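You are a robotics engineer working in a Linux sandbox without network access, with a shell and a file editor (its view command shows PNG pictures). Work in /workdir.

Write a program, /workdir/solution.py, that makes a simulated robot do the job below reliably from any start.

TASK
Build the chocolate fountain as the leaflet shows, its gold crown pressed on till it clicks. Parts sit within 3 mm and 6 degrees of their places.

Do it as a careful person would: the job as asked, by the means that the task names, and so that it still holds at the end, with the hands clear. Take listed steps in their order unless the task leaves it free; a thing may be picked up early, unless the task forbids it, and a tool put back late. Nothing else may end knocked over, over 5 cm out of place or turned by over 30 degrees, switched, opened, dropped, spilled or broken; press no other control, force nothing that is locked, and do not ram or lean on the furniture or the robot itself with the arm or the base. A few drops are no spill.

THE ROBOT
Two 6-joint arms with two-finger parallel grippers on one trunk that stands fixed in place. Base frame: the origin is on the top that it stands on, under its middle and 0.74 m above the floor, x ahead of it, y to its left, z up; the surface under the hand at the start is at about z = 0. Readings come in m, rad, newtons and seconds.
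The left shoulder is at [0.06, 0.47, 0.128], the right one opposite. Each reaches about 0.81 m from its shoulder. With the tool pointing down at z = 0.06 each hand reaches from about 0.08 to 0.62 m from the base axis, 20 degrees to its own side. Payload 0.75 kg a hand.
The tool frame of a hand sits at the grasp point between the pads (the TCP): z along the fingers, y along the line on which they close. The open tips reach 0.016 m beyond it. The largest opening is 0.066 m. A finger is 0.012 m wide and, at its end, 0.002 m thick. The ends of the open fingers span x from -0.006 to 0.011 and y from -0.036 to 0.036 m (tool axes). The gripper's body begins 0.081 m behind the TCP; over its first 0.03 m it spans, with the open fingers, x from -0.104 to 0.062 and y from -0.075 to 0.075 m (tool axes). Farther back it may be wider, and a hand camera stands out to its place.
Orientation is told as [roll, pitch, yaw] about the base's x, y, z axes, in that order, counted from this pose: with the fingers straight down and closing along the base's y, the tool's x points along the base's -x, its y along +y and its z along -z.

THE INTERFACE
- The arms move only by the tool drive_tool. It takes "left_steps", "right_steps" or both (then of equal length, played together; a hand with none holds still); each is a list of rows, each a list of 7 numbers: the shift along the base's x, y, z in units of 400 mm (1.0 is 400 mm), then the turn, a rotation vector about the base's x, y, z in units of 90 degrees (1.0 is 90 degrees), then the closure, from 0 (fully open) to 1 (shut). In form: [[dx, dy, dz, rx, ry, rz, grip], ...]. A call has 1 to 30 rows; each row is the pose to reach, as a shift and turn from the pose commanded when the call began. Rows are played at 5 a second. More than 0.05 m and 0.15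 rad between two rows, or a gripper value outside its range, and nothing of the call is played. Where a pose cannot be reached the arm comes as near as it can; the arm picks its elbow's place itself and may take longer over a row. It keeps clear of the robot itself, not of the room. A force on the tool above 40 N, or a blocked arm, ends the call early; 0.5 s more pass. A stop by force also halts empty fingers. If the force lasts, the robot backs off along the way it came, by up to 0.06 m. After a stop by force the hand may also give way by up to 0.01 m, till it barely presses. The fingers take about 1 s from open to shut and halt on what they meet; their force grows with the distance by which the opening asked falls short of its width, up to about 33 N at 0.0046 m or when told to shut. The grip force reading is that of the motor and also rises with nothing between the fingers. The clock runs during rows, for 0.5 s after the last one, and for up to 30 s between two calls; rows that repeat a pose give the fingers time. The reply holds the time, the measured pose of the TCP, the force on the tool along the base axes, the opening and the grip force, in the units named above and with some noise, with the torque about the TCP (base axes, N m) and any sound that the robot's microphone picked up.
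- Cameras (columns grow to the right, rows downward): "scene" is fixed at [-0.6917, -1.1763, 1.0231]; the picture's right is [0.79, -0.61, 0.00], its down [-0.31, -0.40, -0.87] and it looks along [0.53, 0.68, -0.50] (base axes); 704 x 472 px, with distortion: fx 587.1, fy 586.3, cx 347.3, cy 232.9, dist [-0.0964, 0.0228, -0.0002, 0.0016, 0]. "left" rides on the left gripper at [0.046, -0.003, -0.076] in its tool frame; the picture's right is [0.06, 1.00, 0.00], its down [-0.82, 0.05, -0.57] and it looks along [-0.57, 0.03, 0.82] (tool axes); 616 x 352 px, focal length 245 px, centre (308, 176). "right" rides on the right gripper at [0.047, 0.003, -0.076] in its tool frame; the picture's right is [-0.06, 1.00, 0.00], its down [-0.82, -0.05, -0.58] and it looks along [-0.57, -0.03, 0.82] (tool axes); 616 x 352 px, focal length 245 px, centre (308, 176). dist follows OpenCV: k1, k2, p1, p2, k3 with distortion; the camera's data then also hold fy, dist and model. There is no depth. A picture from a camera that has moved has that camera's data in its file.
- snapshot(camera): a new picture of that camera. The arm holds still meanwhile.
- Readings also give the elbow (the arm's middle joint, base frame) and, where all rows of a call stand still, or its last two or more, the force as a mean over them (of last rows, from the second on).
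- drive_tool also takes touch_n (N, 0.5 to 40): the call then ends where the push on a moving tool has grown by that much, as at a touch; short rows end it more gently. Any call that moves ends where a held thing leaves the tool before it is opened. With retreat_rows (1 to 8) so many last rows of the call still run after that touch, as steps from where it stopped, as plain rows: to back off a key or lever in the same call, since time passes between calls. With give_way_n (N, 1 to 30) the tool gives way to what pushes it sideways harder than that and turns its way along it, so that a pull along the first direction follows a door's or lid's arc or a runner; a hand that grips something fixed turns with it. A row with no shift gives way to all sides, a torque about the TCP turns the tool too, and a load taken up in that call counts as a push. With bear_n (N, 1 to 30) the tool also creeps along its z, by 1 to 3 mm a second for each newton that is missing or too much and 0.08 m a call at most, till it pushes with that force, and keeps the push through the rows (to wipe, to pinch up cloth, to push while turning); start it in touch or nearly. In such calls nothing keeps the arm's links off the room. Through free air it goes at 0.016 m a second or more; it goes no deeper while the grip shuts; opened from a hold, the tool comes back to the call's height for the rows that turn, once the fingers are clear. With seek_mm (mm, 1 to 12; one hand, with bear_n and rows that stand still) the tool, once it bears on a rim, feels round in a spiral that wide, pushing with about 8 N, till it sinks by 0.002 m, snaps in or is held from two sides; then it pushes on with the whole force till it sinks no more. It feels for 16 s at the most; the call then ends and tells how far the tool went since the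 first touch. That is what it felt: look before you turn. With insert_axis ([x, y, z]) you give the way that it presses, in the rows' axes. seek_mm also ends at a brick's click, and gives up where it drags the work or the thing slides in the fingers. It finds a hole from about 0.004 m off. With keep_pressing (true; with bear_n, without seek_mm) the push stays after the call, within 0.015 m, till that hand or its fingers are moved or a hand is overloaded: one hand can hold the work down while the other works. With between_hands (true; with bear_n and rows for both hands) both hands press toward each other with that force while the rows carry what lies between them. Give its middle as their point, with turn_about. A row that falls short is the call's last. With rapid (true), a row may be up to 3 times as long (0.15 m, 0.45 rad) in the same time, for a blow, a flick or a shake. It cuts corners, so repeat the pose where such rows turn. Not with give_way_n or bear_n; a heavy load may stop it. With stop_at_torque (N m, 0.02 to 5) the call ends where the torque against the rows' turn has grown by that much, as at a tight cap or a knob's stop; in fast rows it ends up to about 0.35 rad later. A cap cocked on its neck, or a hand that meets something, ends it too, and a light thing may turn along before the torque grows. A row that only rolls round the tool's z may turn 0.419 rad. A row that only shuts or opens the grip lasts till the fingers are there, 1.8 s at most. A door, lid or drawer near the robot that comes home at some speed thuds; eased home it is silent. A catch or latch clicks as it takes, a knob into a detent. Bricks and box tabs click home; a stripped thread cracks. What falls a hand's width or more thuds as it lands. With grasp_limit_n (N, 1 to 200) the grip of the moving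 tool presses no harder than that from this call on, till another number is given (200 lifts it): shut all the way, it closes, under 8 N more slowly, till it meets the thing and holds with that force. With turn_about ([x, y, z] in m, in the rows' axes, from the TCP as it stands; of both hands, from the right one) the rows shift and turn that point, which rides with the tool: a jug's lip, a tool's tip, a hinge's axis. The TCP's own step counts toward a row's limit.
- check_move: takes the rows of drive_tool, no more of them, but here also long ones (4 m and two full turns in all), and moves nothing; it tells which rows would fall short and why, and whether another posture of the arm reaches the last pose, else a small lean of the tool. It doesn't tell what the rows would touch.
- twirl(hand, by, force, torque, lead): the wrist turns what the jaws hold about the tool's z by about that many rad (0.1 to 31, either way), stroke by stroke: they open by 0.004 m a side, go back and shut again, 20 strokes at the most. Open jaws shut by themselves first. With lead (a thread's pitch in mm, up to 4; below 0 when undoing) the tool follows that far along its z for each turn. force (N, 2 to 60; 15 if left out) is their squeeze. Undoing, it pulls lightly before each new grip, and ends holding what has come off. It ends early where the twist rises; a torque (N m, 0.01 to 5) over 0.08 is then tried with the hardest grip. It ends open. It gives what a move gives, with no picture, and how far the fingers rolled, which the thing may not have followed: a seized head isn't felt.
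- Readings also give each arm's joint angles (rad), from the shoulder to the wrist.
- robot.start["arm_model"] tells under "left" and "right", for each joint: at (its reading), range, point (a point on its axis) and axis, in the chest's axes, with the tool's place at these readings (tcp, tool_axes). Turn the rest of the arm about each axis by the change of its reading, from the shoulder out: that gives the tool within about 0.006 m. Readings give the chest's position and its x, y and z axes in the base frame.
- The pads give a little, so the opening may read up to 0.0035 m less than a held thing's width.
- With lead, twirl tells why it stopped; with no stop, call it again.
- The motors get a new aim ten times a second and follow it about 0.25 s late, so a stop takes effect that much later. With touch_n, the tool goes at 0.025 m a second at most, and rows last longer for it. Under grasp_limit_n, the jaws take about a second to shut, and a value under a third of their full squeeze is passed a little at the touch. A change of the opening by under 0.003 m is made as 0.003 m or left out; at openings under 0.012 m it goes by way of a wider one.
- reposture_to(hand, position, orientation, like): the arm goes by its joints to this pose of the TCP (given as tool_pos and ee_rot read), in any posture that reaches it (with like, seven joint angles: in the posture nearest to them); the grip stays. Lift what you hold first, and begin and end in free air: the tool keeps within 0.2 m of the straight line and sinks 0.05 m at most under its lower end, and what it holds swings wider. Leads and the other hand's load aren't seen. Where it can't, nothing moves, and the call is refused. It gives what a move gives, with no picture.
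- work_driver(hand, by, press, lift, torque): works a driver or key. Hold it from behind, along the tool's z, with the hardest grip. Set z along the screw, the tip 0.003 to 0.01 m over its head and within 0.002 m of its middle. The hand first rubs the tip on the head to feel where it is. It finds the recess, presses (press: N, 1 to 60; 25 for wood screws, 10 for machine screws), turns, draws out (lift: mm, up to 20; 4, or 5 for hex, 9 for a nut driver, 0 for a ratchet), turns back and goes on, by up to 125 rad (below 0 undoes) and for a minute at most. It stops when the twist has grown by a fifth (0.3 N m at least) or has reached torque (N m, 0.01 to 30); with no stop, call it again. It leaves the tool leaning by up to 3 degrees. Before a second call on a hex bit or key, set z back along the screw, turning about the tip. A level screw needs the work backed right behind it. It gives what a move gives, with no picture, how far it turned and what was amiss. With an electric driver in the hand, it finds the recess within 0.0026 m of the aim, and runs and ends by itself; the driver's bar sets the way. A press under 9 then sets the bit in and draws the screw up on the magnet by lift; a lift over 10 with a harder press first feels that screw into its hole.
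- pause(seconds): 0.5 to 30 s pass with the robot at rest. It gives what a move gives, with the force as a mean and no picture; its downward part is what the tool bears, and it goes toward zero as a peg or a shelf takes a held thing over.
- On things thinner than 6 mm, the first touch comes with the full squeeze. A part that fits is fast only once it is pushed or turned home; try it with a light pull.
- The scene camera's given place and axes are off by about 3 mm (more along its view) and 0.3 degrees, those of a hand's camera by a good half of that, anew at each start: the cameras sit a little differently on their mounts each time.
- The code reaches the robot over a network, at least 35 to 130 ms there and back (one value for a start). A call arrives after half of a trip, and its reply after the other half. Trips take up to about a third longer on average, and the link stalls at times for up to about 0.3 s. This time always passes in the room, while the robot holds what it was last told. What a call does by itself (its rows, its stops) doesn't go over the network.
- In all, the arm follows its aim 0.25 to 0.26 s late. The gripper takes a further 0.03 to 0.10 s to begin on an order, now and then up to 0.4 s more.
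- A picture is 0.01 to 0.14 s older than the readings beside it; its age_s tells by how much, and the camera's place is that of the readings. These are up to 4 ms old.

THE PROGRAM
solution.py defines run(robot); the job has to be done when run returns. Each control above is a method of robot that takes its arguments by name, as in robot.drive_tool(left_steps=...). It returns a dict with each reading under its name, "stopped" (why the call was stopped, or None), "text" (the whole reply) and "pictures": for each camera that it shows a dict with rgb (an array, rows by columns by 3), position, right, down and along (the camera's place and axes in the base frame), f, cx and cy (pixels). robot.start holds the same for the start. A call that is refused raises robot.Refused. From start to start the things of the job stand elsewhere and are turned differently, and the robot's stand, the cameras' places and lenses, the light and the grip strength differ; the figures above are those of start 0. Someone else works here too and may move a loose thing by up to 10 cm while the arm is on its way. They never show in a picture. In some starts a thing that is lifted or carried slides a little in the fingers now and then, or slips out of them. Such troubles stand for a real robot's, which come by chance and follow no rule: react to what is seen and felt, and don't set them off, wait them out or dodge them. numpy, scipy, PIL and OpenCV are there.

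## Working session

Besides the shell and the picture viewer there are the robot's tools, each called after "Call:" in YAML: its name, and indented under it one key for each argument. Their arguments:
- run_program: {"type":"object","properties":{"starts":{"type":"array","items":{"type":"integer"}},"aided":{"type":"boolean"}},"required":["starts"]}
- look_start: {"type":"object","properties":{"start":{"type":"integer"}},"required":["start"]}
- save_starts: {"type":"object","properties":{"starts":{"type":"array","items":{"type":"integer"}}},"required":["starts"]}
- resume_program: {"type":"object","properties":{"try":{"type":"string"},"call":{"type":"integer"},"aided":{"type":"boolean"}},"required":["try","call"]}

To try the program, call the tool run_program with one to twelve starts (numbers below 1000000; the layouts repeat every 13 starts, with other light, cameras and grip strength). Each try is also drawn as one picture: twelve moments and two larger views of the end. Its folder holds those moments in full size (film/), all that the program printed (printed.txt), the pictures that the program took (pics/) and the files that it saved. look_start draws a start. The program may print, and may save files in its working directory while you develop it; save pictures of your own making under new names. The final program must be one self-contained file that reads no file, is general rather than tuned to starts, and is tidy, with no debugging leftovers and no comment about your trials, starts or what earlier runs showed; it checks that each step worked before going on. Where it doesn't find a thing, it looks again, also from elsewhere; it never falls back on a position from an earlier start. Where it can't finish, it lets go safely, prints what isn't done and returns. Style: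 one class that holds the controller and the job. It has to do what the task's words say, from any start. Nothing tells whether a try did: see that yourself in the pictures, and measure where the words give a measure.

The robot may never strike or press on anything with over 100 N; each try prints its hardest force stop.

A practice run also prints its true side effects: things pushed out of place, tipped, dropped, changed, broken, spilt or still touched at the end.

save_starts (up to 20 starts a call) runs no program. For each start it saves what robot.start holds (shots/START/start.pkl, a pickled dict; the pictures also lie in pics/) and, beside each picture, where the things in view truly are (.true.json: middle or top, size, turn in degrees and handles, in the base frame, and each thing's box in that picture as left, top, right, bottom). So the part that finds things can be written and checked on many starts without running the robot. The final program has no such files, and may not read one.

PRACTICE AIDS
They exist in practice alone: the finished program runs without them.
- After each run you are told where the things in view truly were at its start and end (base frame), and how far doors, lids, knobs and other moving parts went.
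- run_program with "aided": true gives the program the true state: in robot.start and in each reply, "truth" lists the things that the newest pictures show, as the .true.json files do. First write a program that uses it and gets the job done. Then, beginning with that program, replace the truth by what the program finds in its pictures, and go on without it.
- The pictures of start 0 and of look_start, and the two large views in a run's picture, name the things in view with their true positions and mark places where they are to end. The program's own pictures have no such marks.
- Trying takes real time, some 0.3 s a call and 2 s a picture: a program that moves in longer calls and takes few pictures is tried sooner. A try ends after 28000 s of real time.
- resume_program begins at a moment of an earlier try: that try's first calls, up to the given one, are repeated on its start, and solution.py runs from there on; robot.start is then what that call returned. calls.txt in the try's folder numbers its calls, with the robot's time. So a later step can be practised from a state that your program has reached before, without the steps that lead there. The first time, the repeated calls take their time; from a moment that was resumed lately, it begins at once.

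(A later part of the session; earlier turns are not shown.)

```bash
cd /workdir && cat dev/src/c_vision.py
```

```text
# ---------------------------------------------------------------- pictures (all in the camera's frame)

EDGE_NOISE = 0.6


def develop(picture):
    """A picture with its lens and a map of its edges' directions, as doubled angles."""
    image = cv2.GaussianBlur(picture["rgb"].astype(np.float32), (0, 0), 0.6)
    gx, gy = (cv2.Sobel(image, cv2.CV_32F, *order) / 8 for order in ((1, 0), (0, 1)))
    xx, yy, xy = (gx * gx).mean(2), (gy * gy).mean(2), (gx * gy).mean(2)
    directions = np.dstack([xx - yy, 2 * xy]) / (xx + yy + 25)[..., None]
    return Record(image=image, directions=directions, f=picture["f"], size=np.array(image.shape[1::-1]),
                  centre=np.array([picture["cx"], picture["cy"]]) - 0.5)


def project(view, points):
    return points[..., :2] / np.maximum(points[..., 2:], 1e-3) * view.f + view.centre


def in_picture(view, points, border=4):
    pixels = project(view, points)
    return (points[..., 2] > 0.015) & ((pixels > border) & (pixels < view.size - 1 - border)).all(-1)


def edge_normals(points, tangents):
    along = unit(tangents[..., :2] * points[..., 2:] - points[..., :2] * tangents[..., 2:])
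    return np.stack([-along[..., 1], along[..., 0]], -1)


def nearest_edges(view, pixels, normals, reach):
    """For each pixel, the offset along its normal to the likeliest edge, and that edge's weight."""
    t = np.arange(-reach - 1, reach + 1.01, 0.5)
    line = pixels[:, None] + normals[:, None] * t[:, None]
    sideways = np.c_[-normals[:, 1], normals[:, 0]][:, None]
    colours = sum(cv2.remap(view.image, (line + k * sideways).astype(np.float32), None, cv2.INTER_CUBIC,
                            borderMode=cv2.BORDER_REPLICATE) for k in (-1, 0, 1)) / 3
    slope = np.sqrt(((colours[:, 2:] - colours[:, :-2]) ** 2).mean(2))
    a, b, c, t = slope[:, :-2], slope[:, 1:-1], slope[:, 2:], t[2:-2]
    peak = (b >= a) & (b > c) & (b > 2.5)
    best = np.arange(len(pixels)), (peak * b / (b + 8) * np.exp(-0.5 * (t / (0.8 * reach)) ** 2)).argmax(1)
    a, b, c = a[best], b[best], c[best]
    return t[best[1]] + 0.25 * (a - c) / np.minimum(a - 2 * b + c, -1e-6) * peak[best], \
        peak[best] * b * b / (b * b + 36)


def pixel_slopes(view, points, normals, centre):
    """How far each point moves along its normal, in pixels, for a twist about centre."""
    depth = points[:, 2:]
    slope = np.c_[normals, -(normals * points[:, :2]).sum(1, keepdims=True) / depth] * view.f / depth
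    return np.c_[slope, np.cross(points - centre, slope)]


def refine(view, points, tangents, centre, prior, twist, reaches):
    """Moves edge points onto the picture's edges. prior is the twist's information matrix."""
    for reach in reaches:
        T = motion(twist, centre)
        moved = carry(T, points)
        normals = edge_normals(moved, tangents @ T[:3, :3].T)
        offsets, strength = nearest_edges(view, project(view, moved), normals, reach)
        slopes, step = pixel_slopes(view, moved, normals, centre + twist[:3]), np.zeros(6)
        for _ in range(4):
            misses = offsets - slopes @ step
            weights = strength / (1 + (misses / (0.3 * reach)) ** 2) / EDGE_NOISE ** 2
            information = slopes.T @ (slopes * weights[:, None])
            step = np.linalg.solve(information + prior, slopes.T @ (weights * offsets) - prior @ twist)
        twist = twist + step
    score = (strength * (np.abs(offsets - slopes @ step) < 0.7)).mean()
    return Record(twist=twist, information=information, score=score, surprise=twist @ prior @ twist)


def likely_twists(view, points, tangents, centre, spread, keep=4):
    """Twists within the covariance spread at which the points lie on many edges of their direction."""
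    middle = points.mean(0)
    sway = pixel_slopes(view, np.array([middle, middle]), np.eye(2), centre)
    sway_spread = sway @ spread @ sway.T + 0.25 * np.eye(2)
    gain = spread @ sway.T @ np.linalg.inv(sway_spread)
    rest = spread - gain @ sway @ spread
    slopes = pixel_slopes(view, points, edge_normals(points, tangents), centre)
    blur = np.sqrt(((slopes @ rest) * slopes).sum(1).mean())
    reach = int(min(90, 3 + 3.5 * np.sqrt(np.diag(sway_spread).max())))
    border = reach + 60
    field = cv2.copyMakeBorder(cv2.GaussianBlur(view.directions, (0, 0), 1.2), *[border] * 4, cv2.BORDER_CONSTANT)
    shifts = np.dstack(np.meshgrid(*[np.arange(-reach, reach + 1)] * 2))
    penalty = 0.002 * ((shifts @ np.linalg.inv(sway_spread)) * shifts).sum(2)
    draws = np.random.default_rng(0).multivariate_normal(np.zeros(6), rest, int(min(70, 4 * blur ** 2)),
                                                         check_valid="ignore")
    found = []
    for twist in np.vstack([np.zeros(6), 1.2 * draws]):
        T = motion(twist, centre)
        moved = carry(T, points)
        nx, ny = edge_normals(moved, tangents @ T[:3, :3].T).T
        pixels = np.clip(np.round(project(view, moved)), -59, view.size + 58).astype(int)
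        low, high = pixels.min(0), pixels.max(0)
        template = np.zeros((*(high - low + 1)[::-1], 2), np.float32)
        np.add.at(template, tuple((pixels - low).T[::-1]), np.c_[nx * nx - ny * ny, 2 * nx * ny])
        (left, top), (right, bottom) = low + border - reach, high + border + reach + 1
        fit = cv2.matchTemplate(field[top:bottom, left:right], template, cv2.TM_CCORR) / len(points) - penalty
        for _ in range(2):
            best = np.unravel_index(fit.argmax(), fit.shape)
            wanted = project(view, moved.mean(0)) + shifts[best]
            guess = twist + gain @ shifts[best]
            guess += gain @ (wanted - project(view, carry(motion(guess, centre), middle[None])[0]))
            found.append((fit[best], guess))
            fit[np.abs(shifts - shifts[best]).max(2) < 4] = -1
    return [twist for _, twist in sorted(found, key=lambda entry: -entry[0])[:keep]]


def tint_map(view, tint):
    red, green, blue = np.moveaxis(view.image, 2, 0)
    if tint == "red":
        return (red > 1.8 * green) & (red > 1.6 * blue) & (red > 45)
    if tint == "gold":
        return (red > 1.9 * blue) & (green > 1.5 * blue) & (green > 0.55 * red) & (red > 45)
    return view.image.max(2) < 0.45 * np.percentile(green, 85)


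def read_map(view, layer, points):
    """A map's values where the points show, and whether they do."""
    seen = in_picture(view, points)
    column, row = np.moveaxis(np.where(seen[..., None], project(view, points) + 0.5, 0).astype(int), -1, 0)
    return layer[row, column], seen & view.free[row, column]


def edge_support(view, points, tangents):
    """For each set of edge points: the mean agreement with the picture, times the share seen; and that share."""
    directions, seen = read_map(view, view.soft, points)
    nx, ny = np.moveaxis(edge_normals(points, tangents), -1, 0)
    agreement = directions[..., 0] * (nx * nx - ny * ny) + directions[..., 1] * 2 * nx * ny
    return (agreement * seen).mean(-1), seen.mean(-1)


def turned_support(view, shape, places, count):
    """edge_support for a turned thing upright at each of the places, lessened where its colour is missing."""
    eye, to_camera = view.camera[:3, 3] - places, inverse(view.camera).astype(np.float32)
    away = np.hypot(eye[:, 0], eye[:, 1])
    support, share = np.zeros((2, len(places)))
    showing = in_picture(view, carry(to_camera, places + UP * shape.height / 2), -30) & (away < 0.5)
    band = np.where(showing, away // 0.03, -1)
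    tint = tint_map(view, shape.tint) if shape.tint else None
    for index in (np.flatnonzero(band == b) for b in np.unique(band[showing])):
        points, tangents = outline(shape, np.array([away[index].mean(), 0, eye[0, 2]]), shape.radius / 12)
        chosen = np.linspace(0, len(points) - 1, count).astype(int)
        T = to_camera @ pose(places[index], about(2, np.arctan2(eye[index, 1], eye[index, 0]))).astype(np.float32)
        support[index], share[index] = edge_support(
            view, carry(T, points[chosen].astype(np.float32)),
            tangents[chosen].astype(np.float32) @ np.swapaxes(T[:, :3, :3], 1, 2))
        if shape.tint:
            probes = np.vstack([ring(r, z, np.arange(8) * np.pi / 4) for r, z in shape.probes])
            tinted, seen = read_map(view, tint, carry(T, probes))
            support[index] *= np.minimum(1, 1.6 * (tinted & seen).sum(1) / np.maximum(seen.sum(1), 1))
    return support, share


def leaflet_support(view, places, yaw):
    sides = np.roll(LEAFLET_FACE, -1, 0) - LEAFLET_FACE
    points = (LEAFLET_FACE + sides * np.linspace(0.02, 0.98, 16)[:, None, None]).reshape(-1, 3)
    T = inverse(view.camera) @ pose(places, about(2, yaw))
    return edge_support(view, carry(T, points), np.tile(unit(sides), (16, 1)) @ T[0, :3, :3].T)


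def grid(xs, ys, step, height=0.0):
    x, y = np.meshgrid(np.arange(*xs, step), np.arange(*ys, step))
    return np.c_[x.ravel(), y.ravel(), np.full(x.size, height)]


def likely_places(views, shape, places, most=8):
    """Scores and places at which a turned thing best explains the pictures."""
    support, share = np.sum([turned_support(view, shape, places, 48) for view in views], axis=0)
    score, peaks = support / (share + 0.5), []
    for _ in range(most):
        peaks.append(places[score.argmax()])
        score[np.linalg.norm(places - peaks[-1], axis=1) < 0.015] = -1
    around = np.array(peaks)[:, None] + grid((-4.5 * MM, 5 * MM), (-4.5 * MM, 5 * MM), 1.5 * MM)
    support, share = np.stack([turned_support(view, shape, around.reshape(-1, 3), 120) for view in views],
                              axis=1).reshape(2, len(views), most, -1)
    scores = support.max(2).sum(0) / (share.mean(2).sum(0) + 0.4)
    return list(zip(scores, around[np.arange(most), support.sum(0).argmax(1)]))
```

```bash
cd /workdir && cat dev/src/d_plan.py dev/src/e_state.py
```

```text
# ---------------------------------------------------------------- the workplace and the steps

TABLE = ((0.03, 0.74), (-0.68, 0.56))
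CLUTTER_HEIGHT, TALLEST_THING = 0.09, 0.18
SHOULDER_GIVE = 0.0036
REST = (20, 0.22, 0.33, 10)
SURVEY = ((70, 0.22, 0.31, -10), (70, 0.14, 0.31, 0), (-10, 0.14, 0.31, 0), (0, 0.26, 0.31, -10),
          (40, 0.22, 0.31, -10), (30, 0.34, 0.31, 0), (20, 0.38, 0.31, 20), (40, 0.42, 0.31, 0))
CALIBRATION = ((0, 50), (35, 45), (-35, 45), (0, 35))
SIGHT_OFF_FINGERS = 0.2
APPROACH, LIFT, LOAD_SWAY = (0.09, 0.045, 0.018, 0.0), 0.06, 20 * DEG
PRESS_GAP, PRESS_STEP, PRESS_LIMIT = 34 * MM, 6 * MM, 33
ATTEMPTS = 6
FINGER_CORNER, PAD_WIDTH = np.array([10, 0, 15]) * MM, 13 * MM


def part(tilts, gates, **lengths):
    return Record(tilts=np.array(tilts) * DEG, gates=[(onto, mm * MM) for onto, mm in gates.items()],
                  **{key: mm * MM for key, mm in lengths.items()})


# In the leaflet's order. A part is gripped where it is width thick, the fingers leaning by one of tilts,
# their lowest corner tip above its foot and their ends depth beyond its axis. Its hole's mouth lies mouth
# above its foot, and its foot ends seat above the table. On the way down, the mouth meets a close fit on
# each thing named in gates, so far above the seat.
PARTS = {
    "basin": part((30, 35, 40), {"base": 32}, width=31, tip=11, depth=17, mouth=0, seat=70),
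    "auger": part((35, 42, 49), {"base": 13}, width=26, tip=75, depth=16, mouth=0, seat=102),
    "column": part((54, 58, 62, 66), {"auger": 146, "basin": 26}, width=48, tip=64, depth=16, mouth=0, seat=74),
    "large tier": part((46, 50, 54), {"column": 35}, width=55, tip=24, depth=10, mouth=20, seat=112),
    "medium tier": part((46, 50, 54), {"column": 32}, width=50, tip=21, depth=10, mouth=17, seat=150),
    "small tier": part((42, 46, 50, 54), {"column": 30}, width=45, tip=18, depth=10, mouth=14, seat=185),
    "crown": part((42, 46, 50, 54), {"column": 10}, width=58, tip=14, depth=14, mouth=0, seat=219),
    "guide": part((0, 15, 30, 42, 50), {"auger": 21, "column": 8}, width=20, tip=20, depth=11, mouth=0, seat=226),
}

# ---------------------------------------------------------------- the controller and the job

ARM_ERRORS = {
    "offset": np.array([0.9, 0.9, 0.9, 3.5, 3.5, 3.5]) * DEG,
    "sag": np.array([0.001, 0.003, 0.008, 0.008]),
    "stand": np.array([5 * MM] * 3 + [0.3 * DEG] * 2),
    "mount": np.array([1.5 * MM] * 3 + [0.2 * DEG] * 3),
    "drift": np.array([0.4 * MM] * 3 + [0.08 * DEG] * 3),
    "load": np.zeros(4),
}
READING_NOISE = np.array([0.12 * MM] * 3 + [0.03 * DEG] * 3)
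GOOD_FIT, LEAST_SUPPORT = 0.42, 0.12


def spread(level, height, tilt, yaw=0.0):
    """Standard deviations of a pose, from millimetres and degrees."""
    return np.array([level * MM, level * MM, height * MM, tilt * DEG, tilt * DEG, yaw * DEG])


IN_HAND = np.array([1 * MM] * 3 + [1 * DEG] * 3)
SLIP = np.array([4 * MM, 0.5 * MM, 4 * MM, 2 * DEG, 5 * DEG, 2 * DEG])


class FountainBuilder:
    """Estimates where everything is, moves the two arms and does the steps of the leaflet."""

    def __init__(self, robot):
        self.robot = robot
        self.slots, deviations = {}, []
        blocks = [((hand, kind), sigma) for hand in HANDS for kind, sigma in ARM_ERRORS.items()]
        for key, sigma in blocks + [(name, np.zeros(6)) for name in SHAPES]:
            self.slots[key] = slice(len(deviations), len(deviations) + len(sigma))
            deviations += list(sigma)
        self.x, self.P = np.zeros(len(deviations)), np.diag(np.square(deviations))
        self.things, self.leaflet, self.tower, self.floor = {}, None, ["base"], TALLEST_THING
        self.motors, self.gap, self.mount = {}, {}, {}
        self.clicked, self.tried, self.troubles = False, [], (RuntimeError, robot.Refused)
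        self.grip = dict.fromkeys(HANDS, 0.0)
        self.take(robot.start)
        for hand in HANDS:
            picture = robot.start["pictures"][hand]
            axes = Rotation.from_matrix(np.array([picture[k] for k in ("right", "down", "along")]).T)
            self.mount[hand] = inverse(chain(hand, self.motors[hand])[0]) @ pose(picture["position"], axes.as_matrix())

    # ------------------------------------------------------------ what is known

    def take(self, reply):
        """Takes over the readings of a reply."""
        self.reply, motors = self.listen(reply), {}
        for hand in HANDS:
            coarse = np.delete(np.array(reply[hand + "_joint angles"], float), 2)
            R = Rotation.from_euler("xyz", reply[hand + "_ee_rot"]).as_matrix() @ FINGERS_DOWN
            fine = joint_angles(hand, pose(reply[hand + "_tool_pos"], R))
            motors[hand] = fine if np.abs(fine - coarse).max() < 0.02 else coarse
        self.assume(motors, {hand: reply[hand + "_finger_gap"] for hand in HANDS})
        return reply

    def listen(self, reply):
        heard = [line for line in reply.get("text", "").splitlines() if line.startswith("heard")]
        self.clicked |= any("snap" in line or "click" in line for line in heard)
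        return reply

    def assume(self, motors, gap):
        """Puts the arms' model into a posture. The error that the model leaves fades with the way gone."""
        for hand, before in self.motors.items():
            way = np.abs(motors[hand] - before) @ [0.5, 0.5, 0.4, 0.1, 0.2, 0.05]
            if way > 0:
                kept, slot = np.exp(-way / 0.3), self.slots[hand, "drift"]
                self.x[slot] *= kept
                self.P[slot] *= kept
                self.P[:, slot] *= kept
                self.P[slot, slot] += np.diag((1 - kept ** 2) * ARM_ERRORS["drift"] ** 2 + READING_NOISE ** 2)
        self.motors, self.gap = motors, gap

    def error(self, hand, kind):
        return self.x[self.slots[hand, kind]]

    def reset(self, key, sigma):
        slot = self.slots[key]
        self.x[slot] = self.P[slot] = self.P[:, slot] = 0
        self.P[slot, slot] = np.diag(sigma ** 2)

    def loosen(self, key, sigma):
        self.P[self.slots[key], self.slots[key]] += np.diag(sigma ** 2)

    def play(self, hand, q):
        """By how much the links stand off the motors' angles."""
        own, load = gravity_torques(hand, q)
        return self.error(hand, "offset") + np.r_[0, self.error(hand, "sag") * own + self.error(hand, "load") * load, 0]

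    def joints(self, hand):
        return self.motors[hand] + self.play(hand, self.motors[hand])

    def stand(self, hand):
        return motion(np.r_[self.error(hand, "stand"), 0], SHOULDER[hand])

    def frame(self, name):
        """The pose of a tool or a thing, and its twist about the origin per unit of each error."""
        J = np.zeros((6, len(self.x)))
        if name is None:
            return np.eye(4), J
        if name in HANDS:
            T, origins, axes = chain(name, self.joints(name))
            T, hinges = self.stand(name) @ T, np.c_[np.cross(origins, axes), axes].T
            own, load = gravity_torques(name, self.motors[name])
            columns = {"offset": hinges, "sag": hinges[:, 1:5] * own, "load": hinges[:, 1:5] * load,
                       "stand": twist_basis(SHOULDER[name])[:, :5], "drift": twist_basis(T[:3, 3])}
            for kind, block in columns.items():
                J[:, self.slots[name, kind]] = block
            return motion(self.error(name, "drift"), T[:3, 3]) @ T, J
        return self.attached(self.things[name].parent, self.things[name].pose, name)

    def attached(self, parent, local, key):
        T, J = self.frame(parent)
        placed = T @ motion(self.x[self.slots[key]], local[:3, 3]) @ local
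        J[:, self.slots[key]] = twist_basis(placed[:3, 3], T[:3, :3])
        return placed, J

    def camera(self, hand):
        return self.attached(hand, self.mount[hand], (hand, "mount"))

    def where(self, name):
        return self.frame(name)[0]

    def put(self, name, parent, T, sigma):
        """From now on a thing rides on parent (None: the table); sigma is in the parent's axes."""
        self.things[name] = Record(parent=parent, pose=inverse(self.where(parent)) @ T)
        self.reset(name, sigma)

    # ------------------------------------------------------------ seeing

    def look(self, hand):
        view = develop(self.listen(self.robot.snapshot(camera=hand))["pictures"][hand])
        view.hand, view.motors, view.gap = hand, self.motors, self.gap
        return view

    def hand_shadows(self, hand, to_camera):
        """The hands' convex pieces in the camera's frame, a little enlarged."""
        hulls = []
        for owner in HANDS:
            T, own = to_camera @ self.where(owner), owner == hand
            for corners in hand_hulls(self.gap[owner])[:4 if own else None]:
                hulls.append(half_spaces(carry(T, corners)) - [0, 0, 0, (1.2 if own else 2.5) * MM])
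        return hulls

    def edges_in_view(self, view, names):
        """The points and tangents of the things' edges that nothing known hides from the camera."""
        to_camera = inverse(self.camera(view.hand)[0])
        poses = {name: to_camera @ self.where(name) for name in self.things}
        hulls, points, tangents = self.hand_shadows(view.hand, to_camera), [], []
        for name in names:
            T, eye = poses[name], inverse(poses[name])[:3, 3]
            spacing = 2.5 * np.linalg.norm(eye - UP * SHAPES[name].height / 2) / view.f
            local, along = outline(SHAPES[name], eye, spacing)
            placed = carry(T, local)
            seen = in_picture(view, placed)
            for planes in hulls:
                seen[seen] = ~hidden_by_hull(planes, placed[seen])
            for other in poses.keys() - {name}:
                back = inverse(poses[other])
                seen[seen] = ~hidden_by_turned(SHAPES[other].section, carry(back, placed[seen]), back[:3, 3], -0.3 * MM)
            points.append(placed[seen])
            tangents.append(along[seen] @ T[:3, :3].T)
        return np.vstack(points), np.vstack(tangents)

    def in_camera(self, hand, name, centre):
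        """A thing's pose in a camera's frame, and its twist about centre per unit of each error."""
        (camera, J_camera), (T, J) = self.camera(hand), self.frame(name)
        basis = twist_basis(carry(camera, centre[None])[0], camera[:3, :3])
        return inverse(camera) @ T, np.linalg.solve(basis, J - J_camera)

    def measure(self, view, *names, least=GOOD_FIT):
        """Fits things to a picture as one piece that moves as the first, and learns from a good fit.

        Returns the share of their edges that was found, or None if too little of them is in view.
        """
        now = self.motors, self.gap
        self.assume(view.motors, view.gap)
        fit = self.fit(view, names)
        if fit and fit.score >= least:
            self.learn(view.hand, names[0], fit)
        self.assume(*now)
        return fit and fit.score

    def follow(self, view, name, sigma):
        """Like measure, for a thing that may have been moved by about sigma; tells whether it was seen."""
        steady, before = self.fit(view, [name]), self.P.copy()
        self.loosen(name, sigma)
        fit = self.fit(view, [name])
        if not fit or fit.score < steady.score + 0.06:
            fit, self.P = steady, before
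        if fit and fit.score >= GOOD_FIT * SHAPES[name].clarity:
            self.learn(view.hand, name, fit)
            return True
        self.P = before
        return False

    def fit(self, view, names):
        points, tangents = self.edges_in_view(view, names)
        if len(points) < 25:
            return None
        centre = points.mean(0)
        start, J = self.in_camera(view.hand, names[0], centre)
        size, away = np.linalg.norm(points - centre, axis=1).mean(), np.linalg.norm(centre)
        pixel, sight = away / view.f, np.r_[centre / away, 0, 0, 0]
        noise = (np.diag([(0.1 * MM) ** 2 + (0.15 * pixel) ** 2] * 3 + [(0.3 * pixel / size) ** 2] * 3)
                 + np.outer(sight, sight) * (0.25 * pixel * away / size) ** 2)
        doubt = J @ self.P @ J.T + noise
        prior = np.linalg.inv(1.5 * doubt)
        fits = [refine(view, points, tangents, centre, prior, twist, (3, 3, 2, 1.5))
                for twist in likely_twists(view, points[::2], tangents[::2], centre, doubt)]
        best = max(fits, key=lambda fit: fit.score - 0.004 * fit.surprise)
        best.centre, best.noise, best.pose = centre, noise, motion(best.twist, centre) @ start
        best.pull, best.count = prior @ best.twist, len(points)
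        return best

    def learn(self, hand, name, fit):
        """The iterated Kalman update by a fitted pose."""
        before, H = self.x.copy(), fit.information
        for _ in range(3):
            T, J = self.in_camera(hand, name, fit.centre)
            gain = self.P @ J.T @ np.linalg.inv(np.eye(6) + H @ (J @ self.P @ J.T + fit.noise))
            self.x = before + gain @ (H @ (twist_between(T, fit.pose, fit.centre) + J @ (self.x - before)) + fit.pull)
        self.P = self.P - gain @ H @ J @ self.P
        self.P = (self.P + self.P.T) / 2
```

```bash
cd /workdir && cat dev/src/f_move.py dev/src/g_find.py
```

```text
    # ------------------------------------------------------------ planning

    def held(self, hand):
        return next((name for name, thing in self.things.items() if thing.parent == hand), None)

    def reach(self, hand, T):
        """Joint angles that truly bring the tool to the poses T; NaN where they come too near a limit."""
        q = joint_angles(hand, inverse(self.stand(hand)) @ T)
        motors = q - self.error(hand, "offset")
        fine = ((motors > JOINT_LOW + 0.1) & (motors < JOINT_HIGH - 0.1)).all(-1) & (motors[..., 2] > 0.55)
        return np.where(fine[..., None], q, np.nan)

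    def balls(self, hand, q, gap=None):
        """Balls that cover the fingers, the palm, the forearm, the upper arm and what is held."""
        groups = list(arm_balls(hand, q, self.gap[hand] if gap is None else gap))
        name = self.held(hand)
        if name:
            cover = surface_balls(SHAPES[name])
            centres = carry(chain(hand, q)[0] @ inverse(self.where(hand)) @ self.where(name), cover[:, :3])
            groups.append(np.concatenate([centres, np.broadcast_to(cover[:, 3:], centres[..., :1].shape)], -1))
        stand = self.stand(hand)
        return [np.concatenate([carry(stand, group[..., :3]), group[..., 3:]], -1) for group in groups]

    def clearance(self, hand, q, near=(), gap=None, avoid=None):
        """The least free space round an arm in each posture.

        The fingers and their load may come close to the things named in near, and then to the table;
        the hand is steered by sight of these things, so the space to them counts threefold.
        avoid are balls to keep away from; by default the other arm as it stands.
        """
        fingers, palm, forearm, upper, *load = self.balls(hand, q, gap)
        front, back = np.concatenate([fingers, *load], -2), np.concatenate([palm, forearm], -2)
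        both = np.concatenate([front, back], -2)
        whole = np.concatenate([both, upper[..., 3:, :]], -2)
        x, y, z, radius = np.moveaxis(whole, -1, 0)
        low = back if near else both
        own = np.linalg.norm(both[..., :-forearm.shape[-2], None, :3] - upper[..., None, :, :3], axis=-1)
        spaces = [low[..., 2] - low[..., 3] - self.floor, TABLE[0][1] - x - radius,
                  np.maximum(np.minimum(TABLE[1][1] - y, y - TABLE[1][0]), z - CLUTTER_HEIGHT) - radius,
                  own.min(-1) - 0.04 - both[..., :-forearm.shape[-2], 3]]
        spaces += [distance_to(shape, T, both[..., :3]) - both[..., 3] for shape, T in FIXTURES]
        for name, thing in self.things.items():
            if thing.parent not in HANDS:
                balls, worth = (back, 3) if name in near else (whole, 1)
                spaces.append(worth * (distance_to(SHAPES[name], self.where(name), balls[..., :3]) - balls[..., 3]))
        if self.leaflet is not None:
            local = carry(inverse(self.leaflet), whole[..., :3])
            spaces.append((local @ LEAFLET_HULL[:, :3].T + LEAFLET_HULL[:, 3]).max(-1) - radius - 0.01)
        if avoid is None:
            avoid = np.vstack(self.balls(OTHER[hand], self.joints(OTHER[hand])))
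        least = np.min([space.min(-1) for space in spaces], axis=0)
        return np.minimum(least, ball_gap(whole, avoid)) if len(avoid) else least

    def rate(self, hand, T, wanted=0.03, **conditions):
        """For each sequence of poses, its joint angles, its clearance and how well it suits the arm."""
        q = self.reach(hand, T)
        with np.errstate(invalid="ignore"):
            fine = (q[..., 4] > 0.22).all(-1) & (np.abs(np.diff(q, axis=-2)) < 1.2).all((-1, -2))
        space, merit = np.full((2,) + fine.shape, -np.inf)
        if fine.any():
            good = q[fine]
            space[fine] = self.clearance(hand, good, **conditions).min(-1)
            merit[fine] = (np.minimum(space[fine], wanted) + 0.02 * np.minimum(good[..., 4].min(-1), 0.55)
                           + 0.02 * np.minimum(good[..., 2].min(-1), 1.3)
                           - 0.002 * np.abs(good[..., [3, 5]]).mean(-2).sum(-1)
                           + 0.02 * np.minimum(np.minimum(good - JOINT_LOW, JOINT_HIGH - good).min((-1, -2)), 0.5))
        return q, space, merit

    def routes(self, hand, start, goal):
        """Yields lists of postures that lead from start to goal, the plainest first."""
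        def tool(q):
            return self.stand(hand) @ chain(hand, q)[0]

        def raised(q, height):
            same = self.reach(hand, shifted(tool(q), height * UP))
            return same if np.abs(same - q).max() < 1.5 else q - [0, 2 * height, 0, 0, 0, 0]

        def straight(a, b):
            twist = twist_between(tool(a), tool(b), tool(a)[:3, 3])
            return [self.reach(hand, motion(share * twist, tool(a)[:3, 3]) @ tool(a)) for share in (0.25, 0.5, 0.75)]

        def length(stops):
            return np.linalg.norm(np.diff(tool(stops)[:, :3, 3], axis=0), axis=1).sum() + 0.02 * len(stops)

        starts, goals = ([[]] + [[raised(q, height)] for height in (0.06, 0.13, 0.2, 0.28)] for q in (start, goal))
        plain = [np.array([start, *a, *middle, *b, goal]) for a, b in itertools.product(starts, goals)
                 for middle in ([], straight([start, *a][-1], [*b, goal][0]))]
        yield from sorted((stops for stops in plain if np.isfinite(stops).all()), key=length)
        random = np.random.default_rng(0)
        for size in np.linspace(0.1, 0.5, 80):
            a, b = (raised(q, random.uniform(0, 0.2)) for q in (start, goal))
            via = (a + b) / 2 + size * random.normal([0, -0.7, 0, 0, 0, 0], 1)
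            via[4] = max(via[4], 0.25)
            yield [start, a, np.clip(via, JOINT_LOW + 0.3, JOINT_HIGH - 0.3), b, goal]

    def route(self, hand, goal, margin=0.03):
        """A route with more free space the farther it lies from both ends, on which a load stays nearly upright."""
        start, best = self.joints(hand), (-0.4 * margin, None)
        ends, up = self.clearance(hand, np.array([start, goal])) - 3 * MM, chain(hand, start)[0][2, :3]
        for stops in self.routes(hand, start, goal):
            q = np.vstack([np.linspace(a, b, 2 + int(np.abs(b - a).max() / 0.04)) for a, b in zip(stops, stops[1:])])
            T = chain(hand, q)[0]
            way = np.r_[0, np.linalg.norm(np.diff(T[:, :3, 3], axis=0), axis=1).cumsum()]
            needed = np.minimum(margin, np.minimum(ends[0] + 0.1 * way, ends[1] + 0.1 * (way[-1] - way)))
            slack = (self.clearance(hand, q) - needed).min()
            if self.held(hand):
                slack = min(slack, 0.02 * ((T[:, 2, :3] @ up).min() - np.cos(LOAD_SWAY)))
            if slack >= 0:
                return stops
            best = max(best, (slack, stops), key=lambda option: option[0])
        if best[1] is None:
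            raise RuntimeError(f"the {hand} arm has no free way")
        return best[1]

    # ------------------------------------------------------------ moving

    def aim(self, hand, q):
        """The motor angles to ask for, so that the links come to rest at q."""
        return q - self.play(hand, q) - [0, SHOULDER_GIVE * gravity_torques(hand, q)[0][0], 0, 0, 0, 0]

    def travel(self, hand, goal):
        """Goes through free air to a posture, in hops so short that the arm keeps to the route."""
        stops = self.route(hand, goal)
        for a, b in zip(stops, stops[1:]):
            count = int(np.ceil((np.abs(b - a) * [1, 1, 1, 0.5, 0.7, 0.4]).max() / 0.7 - 1e-6))
            for q in np.linspace(a, b, count + 1)[1:]:
                motors = self.aim(hand, q)
                T = chain(hand, motors)[0]
                self.check(hand, self.robot.reposture_to(
                    hand=hand, position=T[:3, 3].tolist(), like=np.insert(motors, 2, 0).tolist(),
                    orientation=Rotation.from_matrix(T[:3, :3] @ FINGERS_DOWN).as_euler("xyz").tolist()))

    def drive(self, hand, shifts, turns=None, **options):
        """Plays rows of shifts and turns, counted from the pose now commanded."""
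        turns = np.zeros_like(shifts) if turns is None else turns
        rows = np.c_[np.divide(shifts, 0.4), np.divide(turns, np.pi / 2), np.full(len(shifts), self.grip[hand])]
        return self.check(hand, self.robot.drive_tool(**{hand + "_steps": rows.tolist()}, **options))

    def check(self, hand, reply):
        self.take(reply)
        name = self.held(hand)
        if name and self.gap[hand] < PARTS[name].width - 6 * MM:
            raise RuntimeError(f"the {name} has left the fingers")
        if reply["stopped"]:
            raise RuntimeError(f"the {hand} arm was stopped: {reply['stopped']}")
        return reply

    def shift(self, hand, step, turn=np.zeros(3), pace=10 * MM):
        """Moves the tool in a straight line, by pace in each row."""
        count = int(min(29, 1 + max(np.linalg.norm(step) / pace, np.linalg.norm(turn) / 0.05)))
        share = np.minimum(np.arange(1, count + 2) / count, 1)[:, None]
        return self.drive(hand, share * step, share * turn)

    def steer(self, hand, goal, slack=1.5 * DEG, pace=10 * MM):
        """Moves the tool by what it lacks of the pose goal; a turn smaller than slack is left out."""
        now = self.where(hand)
        twist = twist_between(now, goal, now[:3, 3])
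        return self.shift(hand, twist[:3], twist[3:] * (np.linalg.norm(twist[3:]) > slack), pace)

    def go(self, hand, goal, within, pace=10 * MM):
        """Steers again and again, since the joints' friction holds the tool back; tells whether it got there."""
        for _ in range(6):
            if np.linalg.norm(self.where(hand)[:3, 3] - goal[:3, 3]) < within:
                return True
            self.steer(hand, goal, pace=pace)
        return False

    def open_to(self, hand, gap):
        self.grip[hand] = float(np.clip(1 - gap / OPENING, 0, 1))
        self.drive(hand, np.zeros((1, 3)))

    def posture(self, hand, heading, radius, height, tilt):
        """Joint angles with the tool at radius from the shoulder; heading counts toward the robot's middle."""
        yaw = -SIDE[hand] * heading * DEG
        place = SHOULDER[hand] * [1, 1, 0] + [radius * np.cos(yaw), radius * np.sin(yaw), height]
        return joint_angles(hand, pose(place, attitude(yaw, tilt * DEG)))

    def rest(self, hand):
        self.travel(hand, self.posture(hand, *REST))

    def face(self, hand, target, yaw, dip, distance, margin=0.035, **conditions):
        """Aims a camera at target, as nearly as it can along that yaw and dip and from that distance.

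        The target shows beside the fingers. Tells whether there was room.
        """
        mount = self.mount[hand]
        sight = mount[:3, :3] @ [0, -np.sin(SIGHT_OFF_FINGERS), np.cos(SIGHT_OFF_FINGERS)]
        aside, steeper, farther = (axis.ravel() for axis in np.meshgrid(
            np.arange(-90, 91, 15) * DEG, np.arange(-8, 25, 8) * DEG, np.arange(0, 0.2, 0.022)))
        R = attitude(yaw + aside, np.pi / 2 - dip - steeper - np.arctan2(-sight[0], sight[2]))
        places = target - np.einsum("nij,nj->ni", R, mount[:3, 3] + (distance + farther)[:, None] * sight)
        q, space, merit = self.rate(hand, pose(places, R)[:, None], margin + 5 * MM, **conditions)
        merit -= 0.1 * farther + 0.015 * np.abs(aside) + 0.025 * np.abs(steeper)
        best = np.where(space > margin, merit, -np.inf).argmax()
        if space[best] > margin:
            self.travel(hand, q[best, 0])
        return space[best] > margin

    # ------------------------------------------------------------ finding the things

    def survey(self, hands=HANDS, turn=0):
        """Pictures of the table from above."""
        views = []
        for hand in hands:
            self.rest(OTHER[hand])
            for heading, *others in SURVEY:
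                self.travel(hand, self.posture(hand, heading + turn, *others))
                views.append(self.look(hand))
        return views

    def locate(self, views):
        """Notes in each view where its camera was and which pixels the hands leave free."""
        now = self.motors, self.gap
        for view in views:
            self.motors, self.gap = view.motors, view.gap
            view.camera = self.camera(view.hand)[0]
            pixels = grid((2, view.size[0]), (2, view.size[1]), 4)
            rays = 0.3 * ((pixels - np.r_[view.centre, 0]) / view.f + UP)
            hidden = np.any([hidden_by_hull(planes, rays)
                             for planes in self.hand_shadows(view.hand, inverse(view.camera))], axis=0)
            view.free = cv2.resize((~hidden).astype(np.uint8).reshape(len(np.unique(pixels[:, 1])), -1),
                                   tuple(view.size), interpolation=cv2.INTER_NEAREST) > 0
            view.soft = cv2.GaussianBlur(view.directions, (0, 0), 1.3)
        self.motors, self.gap = now
        return views

    def find_base(self, views):
        """Takes the biggest red patch on the table for the base."""
        patches = [(0, None)]
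        for view in self.locate(views):
            red = cv2.morphologyEx(tint_map(view, "red").astype(np.uint8), cv2.MORPH_OPEN, np.ones((2, 2)))
            for contour in cv2.findContours(red, cv2.RETR_EXTERNAL, cv2.CHAIN_APPROX_SIMPLE)[0]:
                corners = (cv2.convexHull(contour)[:, 0] - view.centre) / view.f
                rays = np.c_[corners, np.ones(len(corners))] @ view.camera[:3, :3].T
                if len(rays) > 4 and unit(rays)[:, 2].max() < -0.35:
                    spots = view.camera[:3, 3] + rays * (0.04 - view.camera[2, 3]) / rays[:, 2:]
                    middle, sides, _ = cv2.minAreaRect(spots[:, :2].astype(np.float32))
                    if TABLE[0][0] < middle[0] < TABLE[0][1] and TABLE[1][0] < middle[1] < TABLE[1][1]:
                        patches.append((min(sides), middle))
        width, middle = max(patches, key=lambda patch: patch[0])
        if width > 0.09:
            self.put("base", None, pose([*middle, 0]), spread(25, 0, 0))
        return width > 0.09

    def look_round(self, hand, target, distance, angles):
        """Yields views of target; angles are pairs of a yaw off the shoulder's line and a dip, in degrees."""
        for side, dip in angles:
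            if self.face(hand, target, yaw_of(target - SHOULDER[hand]) + side * DEG, dip * DEG, distance):
                yield self.look(hand)

    def calibrate(self, hand):
        """Learns an arm's errors by looking at the base from several sides; returns the views that showed it."""
        views = self.look_round(hand, self.where("base")[:3, 3] + 0.05 * UP, 0.22, CALIBRATION)
        good = [view for view in views if (self.measure(view, "base", least=0.6) or 0) >= 0.6]
        if len(good) < 2:
            raise RuntimeError(f"the {hand} camera cannot make out the base")
        return good

    def read_label(self, views):
        """Turns the base so that its x axis points to its label, as a corner of its hexagonal spindle does."""
        T, angles = self.where("base"), np.arange(360) * DEG
        redness, count = np.zeros((2, 360))
        for view, height in itertools.product(self.locate(views), LABEL_HEIGHTS):
            points = carry(T, ring(LABEL_RADIUS, height, angles))
            colours, seen = read_map(view, view.image, carry(inverse(view.camera), points))
            seen &= (unit(view.camera[:3, 3] - points) * (ring(1, 0, angles) @ T[:3, :3].T)).sum(1) > 0.25
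            redness += seen * (colours[:, 0] > 1.35 * colours[:, 1])
            count += seen
        label = (count - 2 * redness) / (count + 1)
        score = sum(np.roll(label, shift) for shift in range(-LABEL_SPAN // 2, LABEL_SPAN // 2 + 1))
        self.things["base"].pose[:3, :3] @= about(2, angles[score.argmax()])

    def find(self, views, names, xs=TABLE[0], ys=TABLE[1]):
        """Puts those of the things on the table that the views show; returns the names of the others."""
        self.locate(views)
        places, candidates, missing = grid(xs, ys, 4 * MM), [], list(names)
        standing = [(self.where(name)[:3, 3], SHAPES[name].radius)
                    for name, thing in self.things.items() if thing.parent is None and name not in names]
        standing += [(T[:3, 3], 0.8 * shape.radius) for shape, T in FIXTURES]
        for name in names:
            apart = [np.linalg.norm(places - spot, axis=1) > 0.9 * (radius + SHAPES[name].radius)
                     for spot, radius in standing]
            candidates += [(score, name, place)
                           for score, place in likely_places(views, SHAPES[name], places[np.all(apart, axis=0)])]
        for score, name, place in sorted(candidates, key=lambda candidate: -candidate[0]):
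            free = all(np.linalg.norm(place - spot) > 0.85 * (radius + SHAPES[name].radius) for spot, radius in standing)
            if score > LEAST_SUPPORT and free and name in missing:
                self.put(name, None, pose(place), spread(2.5, 0.1, 0.1))
                standing.append((place, SHAPES[name].radius))
                missing.remove(name)
        return missing

    def confirm(self, views, name):
        """Fits a thing to the views that were taken near it; returns how many of them show it."""
        near = [view for view in views if np.linalg.norm(self.where(name)[:3, 3] - view.camera[:3, 3]) < 0.48]
        least = 0.55 * SHAPES[name].clarity
        return sum((self.measure(view, name, least=least) or 0) >= least for view in near)

    def find_leaflet(self, views):
        places, best = grid((0.3, TABLE[0][1]), (-0.5, 0.5), 5 * MM), (LEAST_SUPPORT / 2, None)
        for yaw in np.arange(-10, 11, 2) * DEG:
            support, share = np.sum([leaflet_support(view, places, yaw) for view in views], axis=0)
            score = support / (share + 1)
            if score.max() > best[0]:
                best = score.max(), pose(places[score.argmax()], about(2, yaw))
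        self.leaflet = best[1]

    def explore(self):
        """Finds the base, learns the arms' errors from it and finds all the parts."""
        views = self.survey()
        if not self.find_base(views):
            views += self.survey(turn=12)
            if not self.find_base(views):
                raise RuntimeError("the base is not to be seen")
        close = []
        for hand in HANDS[::-1]:
            self.rest(OTHER[hand])
            close += self.calibrate(hand)
            self.rest(hand)
        self.read_label(close)
        loose = [name for name in SHAPES if name not in ("base", "auger")]
        if self.find(views, loose):
            views += self.survey(turn=-12)
            missing = self.find(views, loose)
            if missing:
                raise RuntimeError(f"the {missing[0]} is not to be seen")
        self.find_leaflet(views)
        for name in loose:
            self.confirm(views, name)
        self.put("auger", "holder", shifted(self.where("holder"), SHAPES["holder"].height * UP), spread(0.5, 0.5, 1))
        self.floor = 0

    def search(self, name):
        """Looks for a thing that has left its place: first round that place, then all over the table."""
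        last = self.where(name)[:3, 3] * [1, 1, 0]
        hand = min(HANDS, key=lambda hand: np.linalg.norm(last - SHOULDER[hand]))
        self.floor = TALLEST_THING
        self.rest(OTHER[hand])
        views = list(self.look_round(hand, last, 0.3, ((0, 60), (45, 55), (-45, 55))))
        if not views or self.find(views, [name], *(last[:2, None] + [-0.15, 0.15])) or not self.confirm(views, name):
            views += self.survey()
            if self.find(views, [name]) or not self.confirm(views, name):
                raise RuntimeError(f"the {name} is not to be found")
        self.floor = 0
```

```bash
cd /workdir && cat dev/src/h_pick.py dev/src/i_place.py dev/src/j_job.py
```

```text
    # ------------------------------------------------------------ picking up

    def grasps(self, name, foot, yaws, tilt):
        """Tool poses that grip an upright part from the directions yaws."""
        R, past = attitude(yaws, tilt), PARTS[name].depth * np.sin(tilt) - PAD_WIDTH / 2 * np.cos(tilt)
        return pose(foot + ring(past, PARTS[name].tip, yaws) - R @ FINGER_CORNER, R)

    def seat(self, name):
        return self.where("base")[:3, 3] + PARTS[name].seat * UP

    def hover(self, name):
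        """The height over its seat at which a part is well clear of the tower."""
        top = max(self.where(below)[2, 3] + SHAPES[below].height for below in self.tower)
        return top + 0.035 - PARTS[name].seat

    def way_down(self, name, seated):
        """For tool poses with the part on its seat: the ways from above the tower to there and away."""
        high = self.hover(name) * UP
        return np.stack([shifted(seated, high), shifted(seated, high / 2), seated, backed(seated, 0.07)], 1)

    def allowed(self, hand, q, margin):
        """Whether the robot lets a hand come into a posture, and by margin nearer to its own foot."""
        now, T = chain(hand, self.motors[hand])[0], chain(hand, self.aim(hand, q))[0]
        step = T[:3, 3] - now[:3, 3] + margin * (unit((SHOULDER[hand] - T[:3, 3]) * [1, 1, 0]) - UP)
        row = np.r_[step / 0.4, rotation_vector(T[:3, :3] @ now[:3, :3].T) / (np.pi / 2), 0]
        return "no clear posture" not in self.robot.check_move(**{hand + "_steps": [row.tolist()]})["text"]

    def plan(self, name):
        """Chooses the hand, the lean of its fingers and the side from which it takes a part."""
        yaws, options = np.arange(0, 360, 7.5) * DEG, []
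        near = (name, "holder") if self.things[name].parent == "holder" else (name,)
        for hand, tilt in itertools.product(HANDS, PARTS[name].tilts):
            way = self.way_down(name, self.grasps(name, self.seat(name), yaws, tilt))
            _, room, ease = self.rate(hand, way, near=self.tower, gap=PARTS[name].width, avoid=())
            grasp = self.grasps(name, self.where(name)[:3, 3], yaws, tilt)
            way = np.stack([backed(grasp, APPROACH[0]), backed(grasp, APPROACH[1]), grasp, shifted(grasp, LIFT * UP)], 1)
            q, space, merit = self.rate(hand, way, near=near, gap=OPENING, avoid=())
            space = np.minimum(space, room[ease.argmax()])
            merit += ease.max() + 2 * np.minimum(space, 12 * MM) + 0.01 * min(tilt, 30 * DEG)
            options += [Record(hand=hand, tilt=tilt, yaw=yaws[i], q=q[i], space=space[i], merit=merit[i])
                        for i in np.flatnonzero(space > 3 * MM)]
        options.sort(key=lambda option: -option.merit)
        for margin in (8 * MM, 3 * MM, 0):
            for option in options[:40]:
                if self.allowed(option.hand, option.q[2], margin):
                    return option
        raise RuntimeError(f"no hand can get at the {name}")

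    def read_thread(self, view):
        """Finds how the auger is turned, from the height of its thread."""
        parent, T, scores = self.things["auger"].parent, self.where("auger"), {}
        for yaw in np.arange(0, 360, 30) * DEG:
            self.put("auger", parent, T @ pose(np.zeros(3), about(2, yaw)), spread(0.5, 0.5, 1, 12))
            fit = self.fit(view, ["auger"])
            scores[yaw] = fit.score - 0.004 * fit.surprise if fit else 0
        self.put("auger", parent, T @ pose(np.zeros(3), about(2, max(scores, key=scores.get))), spread(0.5, 0.5, 1, 15))

    def pick(self, name):
        """Takes a part from the table and lifts it; returns the hand."""
        plan, spec = self.plan(name), PARTS[name]
        hand, standing = plan.hand, "holder" if self.things[name].parent == "holder" else name
        self.rest(OTHER[hand])
        self.open_to(hand, OPENING)
        if self.face(hand, self.where(name)[:3, 3], plan.yaw, 55 * DEG, 0.3):
            if not self.follow(self.look(hand), standing, spread(6, 0, 0)):
                raise RuntimeError(f"the {name} is not where it was")
        self.travel(hand, plan.q[0])
        for back in APPROACH:
            view = self.look(hand)
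            seen = self.follow(view, standing, spread(6, 0, 0))
            if standing != name:
                if back == APPROACH[1]:
                    self.read_thread(view)
                seen |= back != APPROACH[0] and self.follow(view, name, spread(1, 0.5, 1, 5))
            if not seen:
                raise RuntimeError(f"the {name} is not where it was")
            goal = self.grasps(name, self.where(name)[:3, 3], np.array([plan.yaw]), plan.tilt)[0]
            self.steer(hand, backed(goal, back))
        if not self.go(hand, goal, 1.2 * MM) and np.linalg.norm((self.where(hand) - goal)[:3, 3]) > 3 * MM:
            raise RuntimeError(f"the fingers do not get round the {name}")
        self.open_to(hand, 0)
        if not spec.width - 6 * MM < self.gap[hand] < spec.width + 3 * MM:
            raise RuntimeError(f"the fingers have no proper hold of the {name}")
        self.put(name, hand, self.where(name), IN_HAND)
        self.follow(self.look(hand), name, SLIP)
        self.reset((hand, "load"), 1.5 * ARM_ERRORS["sag"])
        self.go(hand, shifted(self.where(hand), LIFT * UP), 12 * MM, pace=5 * MM)
        self.check_hold(hand, name)
        return hand

    def check_hold(self, hand, name):
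        if not self.follow(self.look(hand), name, SLIP):
            raise RuntimeError(f"the {name} is not to be seen in the fingers")

    # ------------------------------------------------------------ putting on

    def bring(self, hand, name):
        """Carries the held part over the tower; returns the balls that the arm sweeps from there on."""
        turns = np.arange(30, 360, 60 if name == "auger" else 7.5) * DEG + yaw_of(self.where("base")[:3, 0])
        hold = inverse(self.where(name)) @ self.where(hand)
        way = self.way_down(name, pose(self.seat(name), about(2, turns)) @ hold)
        q, space, merit = self.rate(hand, way, near=self.tower, avoid=())
        best = (merit - 0.002 * np.nan_to_num(np.abs(q[:, 0] - self.joints(hand))[:, 3:].sum(1))).argmax()
        if space[best] < 0:
            raise RuntimeError(f"the {name} cannot be put on as it is held")
        self.travel(hand, q[best, 0])
        self.check_hold(hand, name)
        return np.concatenate(self.balls(hand, q[best]), 1).reshape(-1, 4)

    def watch(self, eye, target, swept):
        """Puts a camera where it sees target crosswise to the other hand, and keeps out of that one's way."""
        own = yaw_of(target - SHOULDER[eye])
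        crosswise = own + wrap(yaw_of(self.where(OTHER[eye])[:3, 1]) - own, np.pi)
        if not self.face(eye, target, crosswise, 22 * DEG, 0.16, 0.025, avoid=swept):
            raise RuntimeError(f"the {eye} hand finds no place to watch from")

    def observe(self, hand, name, onto):
        """Looks with both cameras at the tower and the part that is being put on."""
        self.check_hold(hand, name)
        view = self.look(OTHER[hand])
        self.measure(view, *self.tower)
        for thing in (onto, name):
            self.measure(view, thing, least=GOOD_FIT * SHAPES[thing].clarity)

    def misfit(self, name, onto, gate):
        """A part's height over its seat, the level way from its mouth to the gate, and the turn that rights it."""
        spec, T, below = PARTS[name], self.where(name), self.where(onto)
        mouth = T[:3, 3] + spec.mouth * T[:3, 2]
        centre = below[:3, 3] + below[:3, 2] * (spec.seat + gate + spec.mouth - below[2, 3])
        turn = np.cross(T[:3, 2], UP)
        if name == "auger":
            turn[2] = wrap(yaw_of(self.where("base")[:3, 0]) + 30 * DEG - yaw_of(T[:3, 0]), 60 * DEG)
        return Record(height=mouth[2] - spec.mouth - spec.seat, mouth=mouth, aside=(centre - mouth) * [1, 1, 0], turn=turn)

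    def line_up(self, hand, name, onto, gate):
        """Lowers the held part in ever smaller steps to just above a gate, upright and on its axis."""
        seen_at = np.inf
        for _ in range(40):
            left = self.misfit(name, onto, gate).height - gate
            if left < 0.65 * seen_at - 1 * MM:
                self.observe(hand, name, onto)
                seen_at = left
            misfit = self.misfit(name, onto, gate)
            left = misfit.height - gate
            if left < 1.3 * MM:
                return
            turn = misfit.turn * (left > 10 * MM and np.linalg.norm(misfit.turn) > 0.7 * DEG)
            step = (misfit.aside * (0.9 if left > 10 * MM else 0.6) - np.clip(0.3 * left, 1 * MM, 25 * MM) * UP
                    + np.cross(turn, self.where(hand)[:3, 3] - misfit.mouth))
            self.shift(hand, step, turn, pace=6 * MM)

    def enter(self, hand, name, onto, gate):
        """Pushes the mouth through a gate; feels for the hole if the part stands on the rim."""
        self.shift(hand, -6 * MM * UP, pace=3 * MM)
        self.observe(hand, name, onto)
        if self.misfit(name, onto, gate).height > gate - 2.5 * MM:
            self.drive(hand, np.zeros((3, 3)), bear_n=5, seek_mm=3, insert_axis=[0, 0, -1])
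            self.observe(hand, name, onto)
        if self.misfit(name, onto, gate).height > gate - 2.5 * MM:
            raise RuntimeError(f"the {name} does not go onto the {onto}")

    def settle(self, hand, name, onto, gate):
        """Lowers the part till it is on its seat or goes no farther."""
        for _ in range(8):
            height = self.misfit(name, onto, gate).height
            if height < 0.5 * MM:
                return
            self.shift(hand, -min(height + 1 * MM, 12 * MM) * UP, pace=4 * MM)
            self.observe(hand, name, onto)
            if self.misfit(name, onto, gate).height > height - 0.2 * min(height, 12 * MM):
                return

    def put_on(self, hand, name):
        spec, swept = PARTS[name], self.bring(hand, name)
        self.clicked &= name != "crown"
        for onto, gate in spec.gates:
            self.watch(OTHER[hand], self.seat(name) + (gate + spec.mouth) * UP, swept)
            self.line_up(hand, name, onto, gate)
            self.enter(hand, name, onto, gate)
        self.settle(hand, name, *spec.gates[-1])
        self.release(hand, name, "base")
        self.inspect(name, [self.look(eye) for eye in HANDS])

    def release(self, hand, name, onto):
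        self.put(name, onto, self.where(name), spread(0.6, 1, 0.8, 5 * (name == "auger")))
        self.reset((hand, "load"), ARM_ERRORS["load"])
        self.open_to(hand, PARTS[name].width + 14 * MM)
        self.go(hand, backed(self.where(hand), 0.07), 12 * MM, pace=6 * MM)

    def inspect(self, name, views):
        """Counts a part to the tower if the views show it on its seat."""
        seen = False
        for view in views:
            self.measure(view, *self.tower)
            seen |= self.follow(view, name, spread(1, 6, 2))
        T = self.where(name)
        if not seen or np.linalg.norm(T[:3, 3] - self.seat(name)) > 2.5 * MM or tilt_of(T) > 5 * DEG:
            raise RuntimeError(f"the {name} is not on its seat")
        self.tower.append(name)

    def press(self, name):
        """Sets both fingertips into the crown's bowl and bears down, ever harder, till it clicks."""
        hand = min(HANDS, key=lambda hand: np.linalg.norm(self.seat(name) - SHOULDER[hand]))
        self.rest(OTHER[hand])
        self.open_to(hand, PRESS_GAP)
        yaw, tilts = yaw_of(self.seat(name) - SHOULDER[hand])[None], PARTS[name].tilts
        inside = np.concatenate([self.grasps(name, self.seat(name), yaw, tilt) for tilt in tilts])
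        q, space, merit = self.rate(hand, np.stack([shifted(inside, 0.05 * UP), inside], 1), near=self.tower)
        if space.max() < 0:
            raise RuntimeError(f"no hand can press the {name}")
        self.travel(hand, q[merit.argmax(), 0])
        for height in (0.03, 0.018, 0.008, 0.002):
            if not self.follow(self.look(hand), name, spread(2, 0, 0)):
                raise RuntimeError(f"the {name} is not to be seen on the column")
            goal = self.grasps(name, self.where(name)[:3, 3], yaw, tilts[merit.argmax()])[0]
            self.steer(hand, shifted(goal, height * UP), pace=5 * MM)
        start, led = self.where(hand), np.zeros(6)
        while not self.clicked and self.reply[hand + "_ft_force"][2] < PRESS_LIMIT and led[2] > -0.12:
            now = self.where(hand)
            twist = twist_between(now, start, now[:3, 3])
            twist[2] = -PRESS_STEP
            self.shift(hand, twist[:3], twist[3:], pace=4 * MM)
            led += twist
        self.shift(hand, -led[:3], -led[3:], pace=6 * MM)
        self.open_to(hand, PRESS_GAP - 8 * MM)
        self.go(hand, shifted(start, 0.05 * UP), 12 * MM, pace=6 * MM)
        self.follow(self.look(hand), name, spread(1, 2, 0))
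        if not self.clicked:
            raise RuntimeError(f"the {name} has not clicked")

    # ------------------------------------------------------------ the job

    def withdraw(self, hand):
        """Opens an empty hand and draws it back from whatever it is close to."""
        self.reset((hand, "load"), ARM_ERRORS["load"])
        self.open_to(hand, OPENING)
        if self.clearance(hand, self.joints(hand)[None])[0] < 0.025:
            self.go(hand, backed(self.where(hand), 0.07), 12 * MM, pace=6 * MM)

    def lift_clear(self, hand, name):
        """Draws the held part straight up, off the tower if it is on it."""
        foot = self.where(name)[:3, 3]
        on_tower = np.linalg.norm((foot - self.seat(name))[:2]) < 0.03
        rise = (PARTS[name].seat + self.hover(name) if on_tower else LIFT) - foot[2]
        if rise > 0:
            self.go(hand, shifted(self.where(hand), rise * UP), 8 * MM, pace=4 * MM)

    def recover(self, name):
        """Gets the hands clear after a mishap and finds out where the part is now."""
        hand = self.things[name].parent
        if hand in HANDS and self.gap[hand] > PARTS[name].width - 6 * MM:
            if self.follow(self.look(hand), name, 3 * SLIP):
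                return self.lift_clear(hand, name)
        if hand in HANDS:
            self.put(name, None, pose(self.where(name)[:3, 3] * [1, 1, 0]), np.zeros(6))
        for hand in HANDS:
            self.withdraw(hand)
        if name not in self.tower:
            self.search("holder" if self.things[name].parent == "holder" else name)

    def add(self, name):
        """Does one step of the leaflet, and tries again where something goes wrong."""
        self.tried = []
        for attempt in range(ATTEMPTS):
            try:
                if attempt:
                    self.recover(name)
                if name not in self.tower:
                    hand = self.things[name].parent
                    self.put_on(hand if hand in HANDS else self.pick(name), name)
                if name == "crown" and not self.clicked:
                    self.press(name)
                return
            except self.troubles as trouble:
                print(f"Trouble with the {name}: {trouble}")
        raise RuntimeError(f"the {name} could not be put on")

    def build(self):
        """Does the whole job, clears the hands away and tells what is left undone."""
        steps = list(PARTS)
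        try:
            self.explore()
            while steps:
                self.add(steps[0])
                del steps[0]
        except self.troubles as trouble:
            print(f"Giving up: {trouble}")
        for hand in HANDS:
            try:
                self.rest(hand)
            except self.troubles as trouble:
                print(f"The {hand} hand stays where it is: {trouble}")
        print(f"Not done: {', '.join(steps)}" if steps else "The fountain is built and its crown has clicked.")


def run(robot):
    FountainBuilder(robot).build()
```

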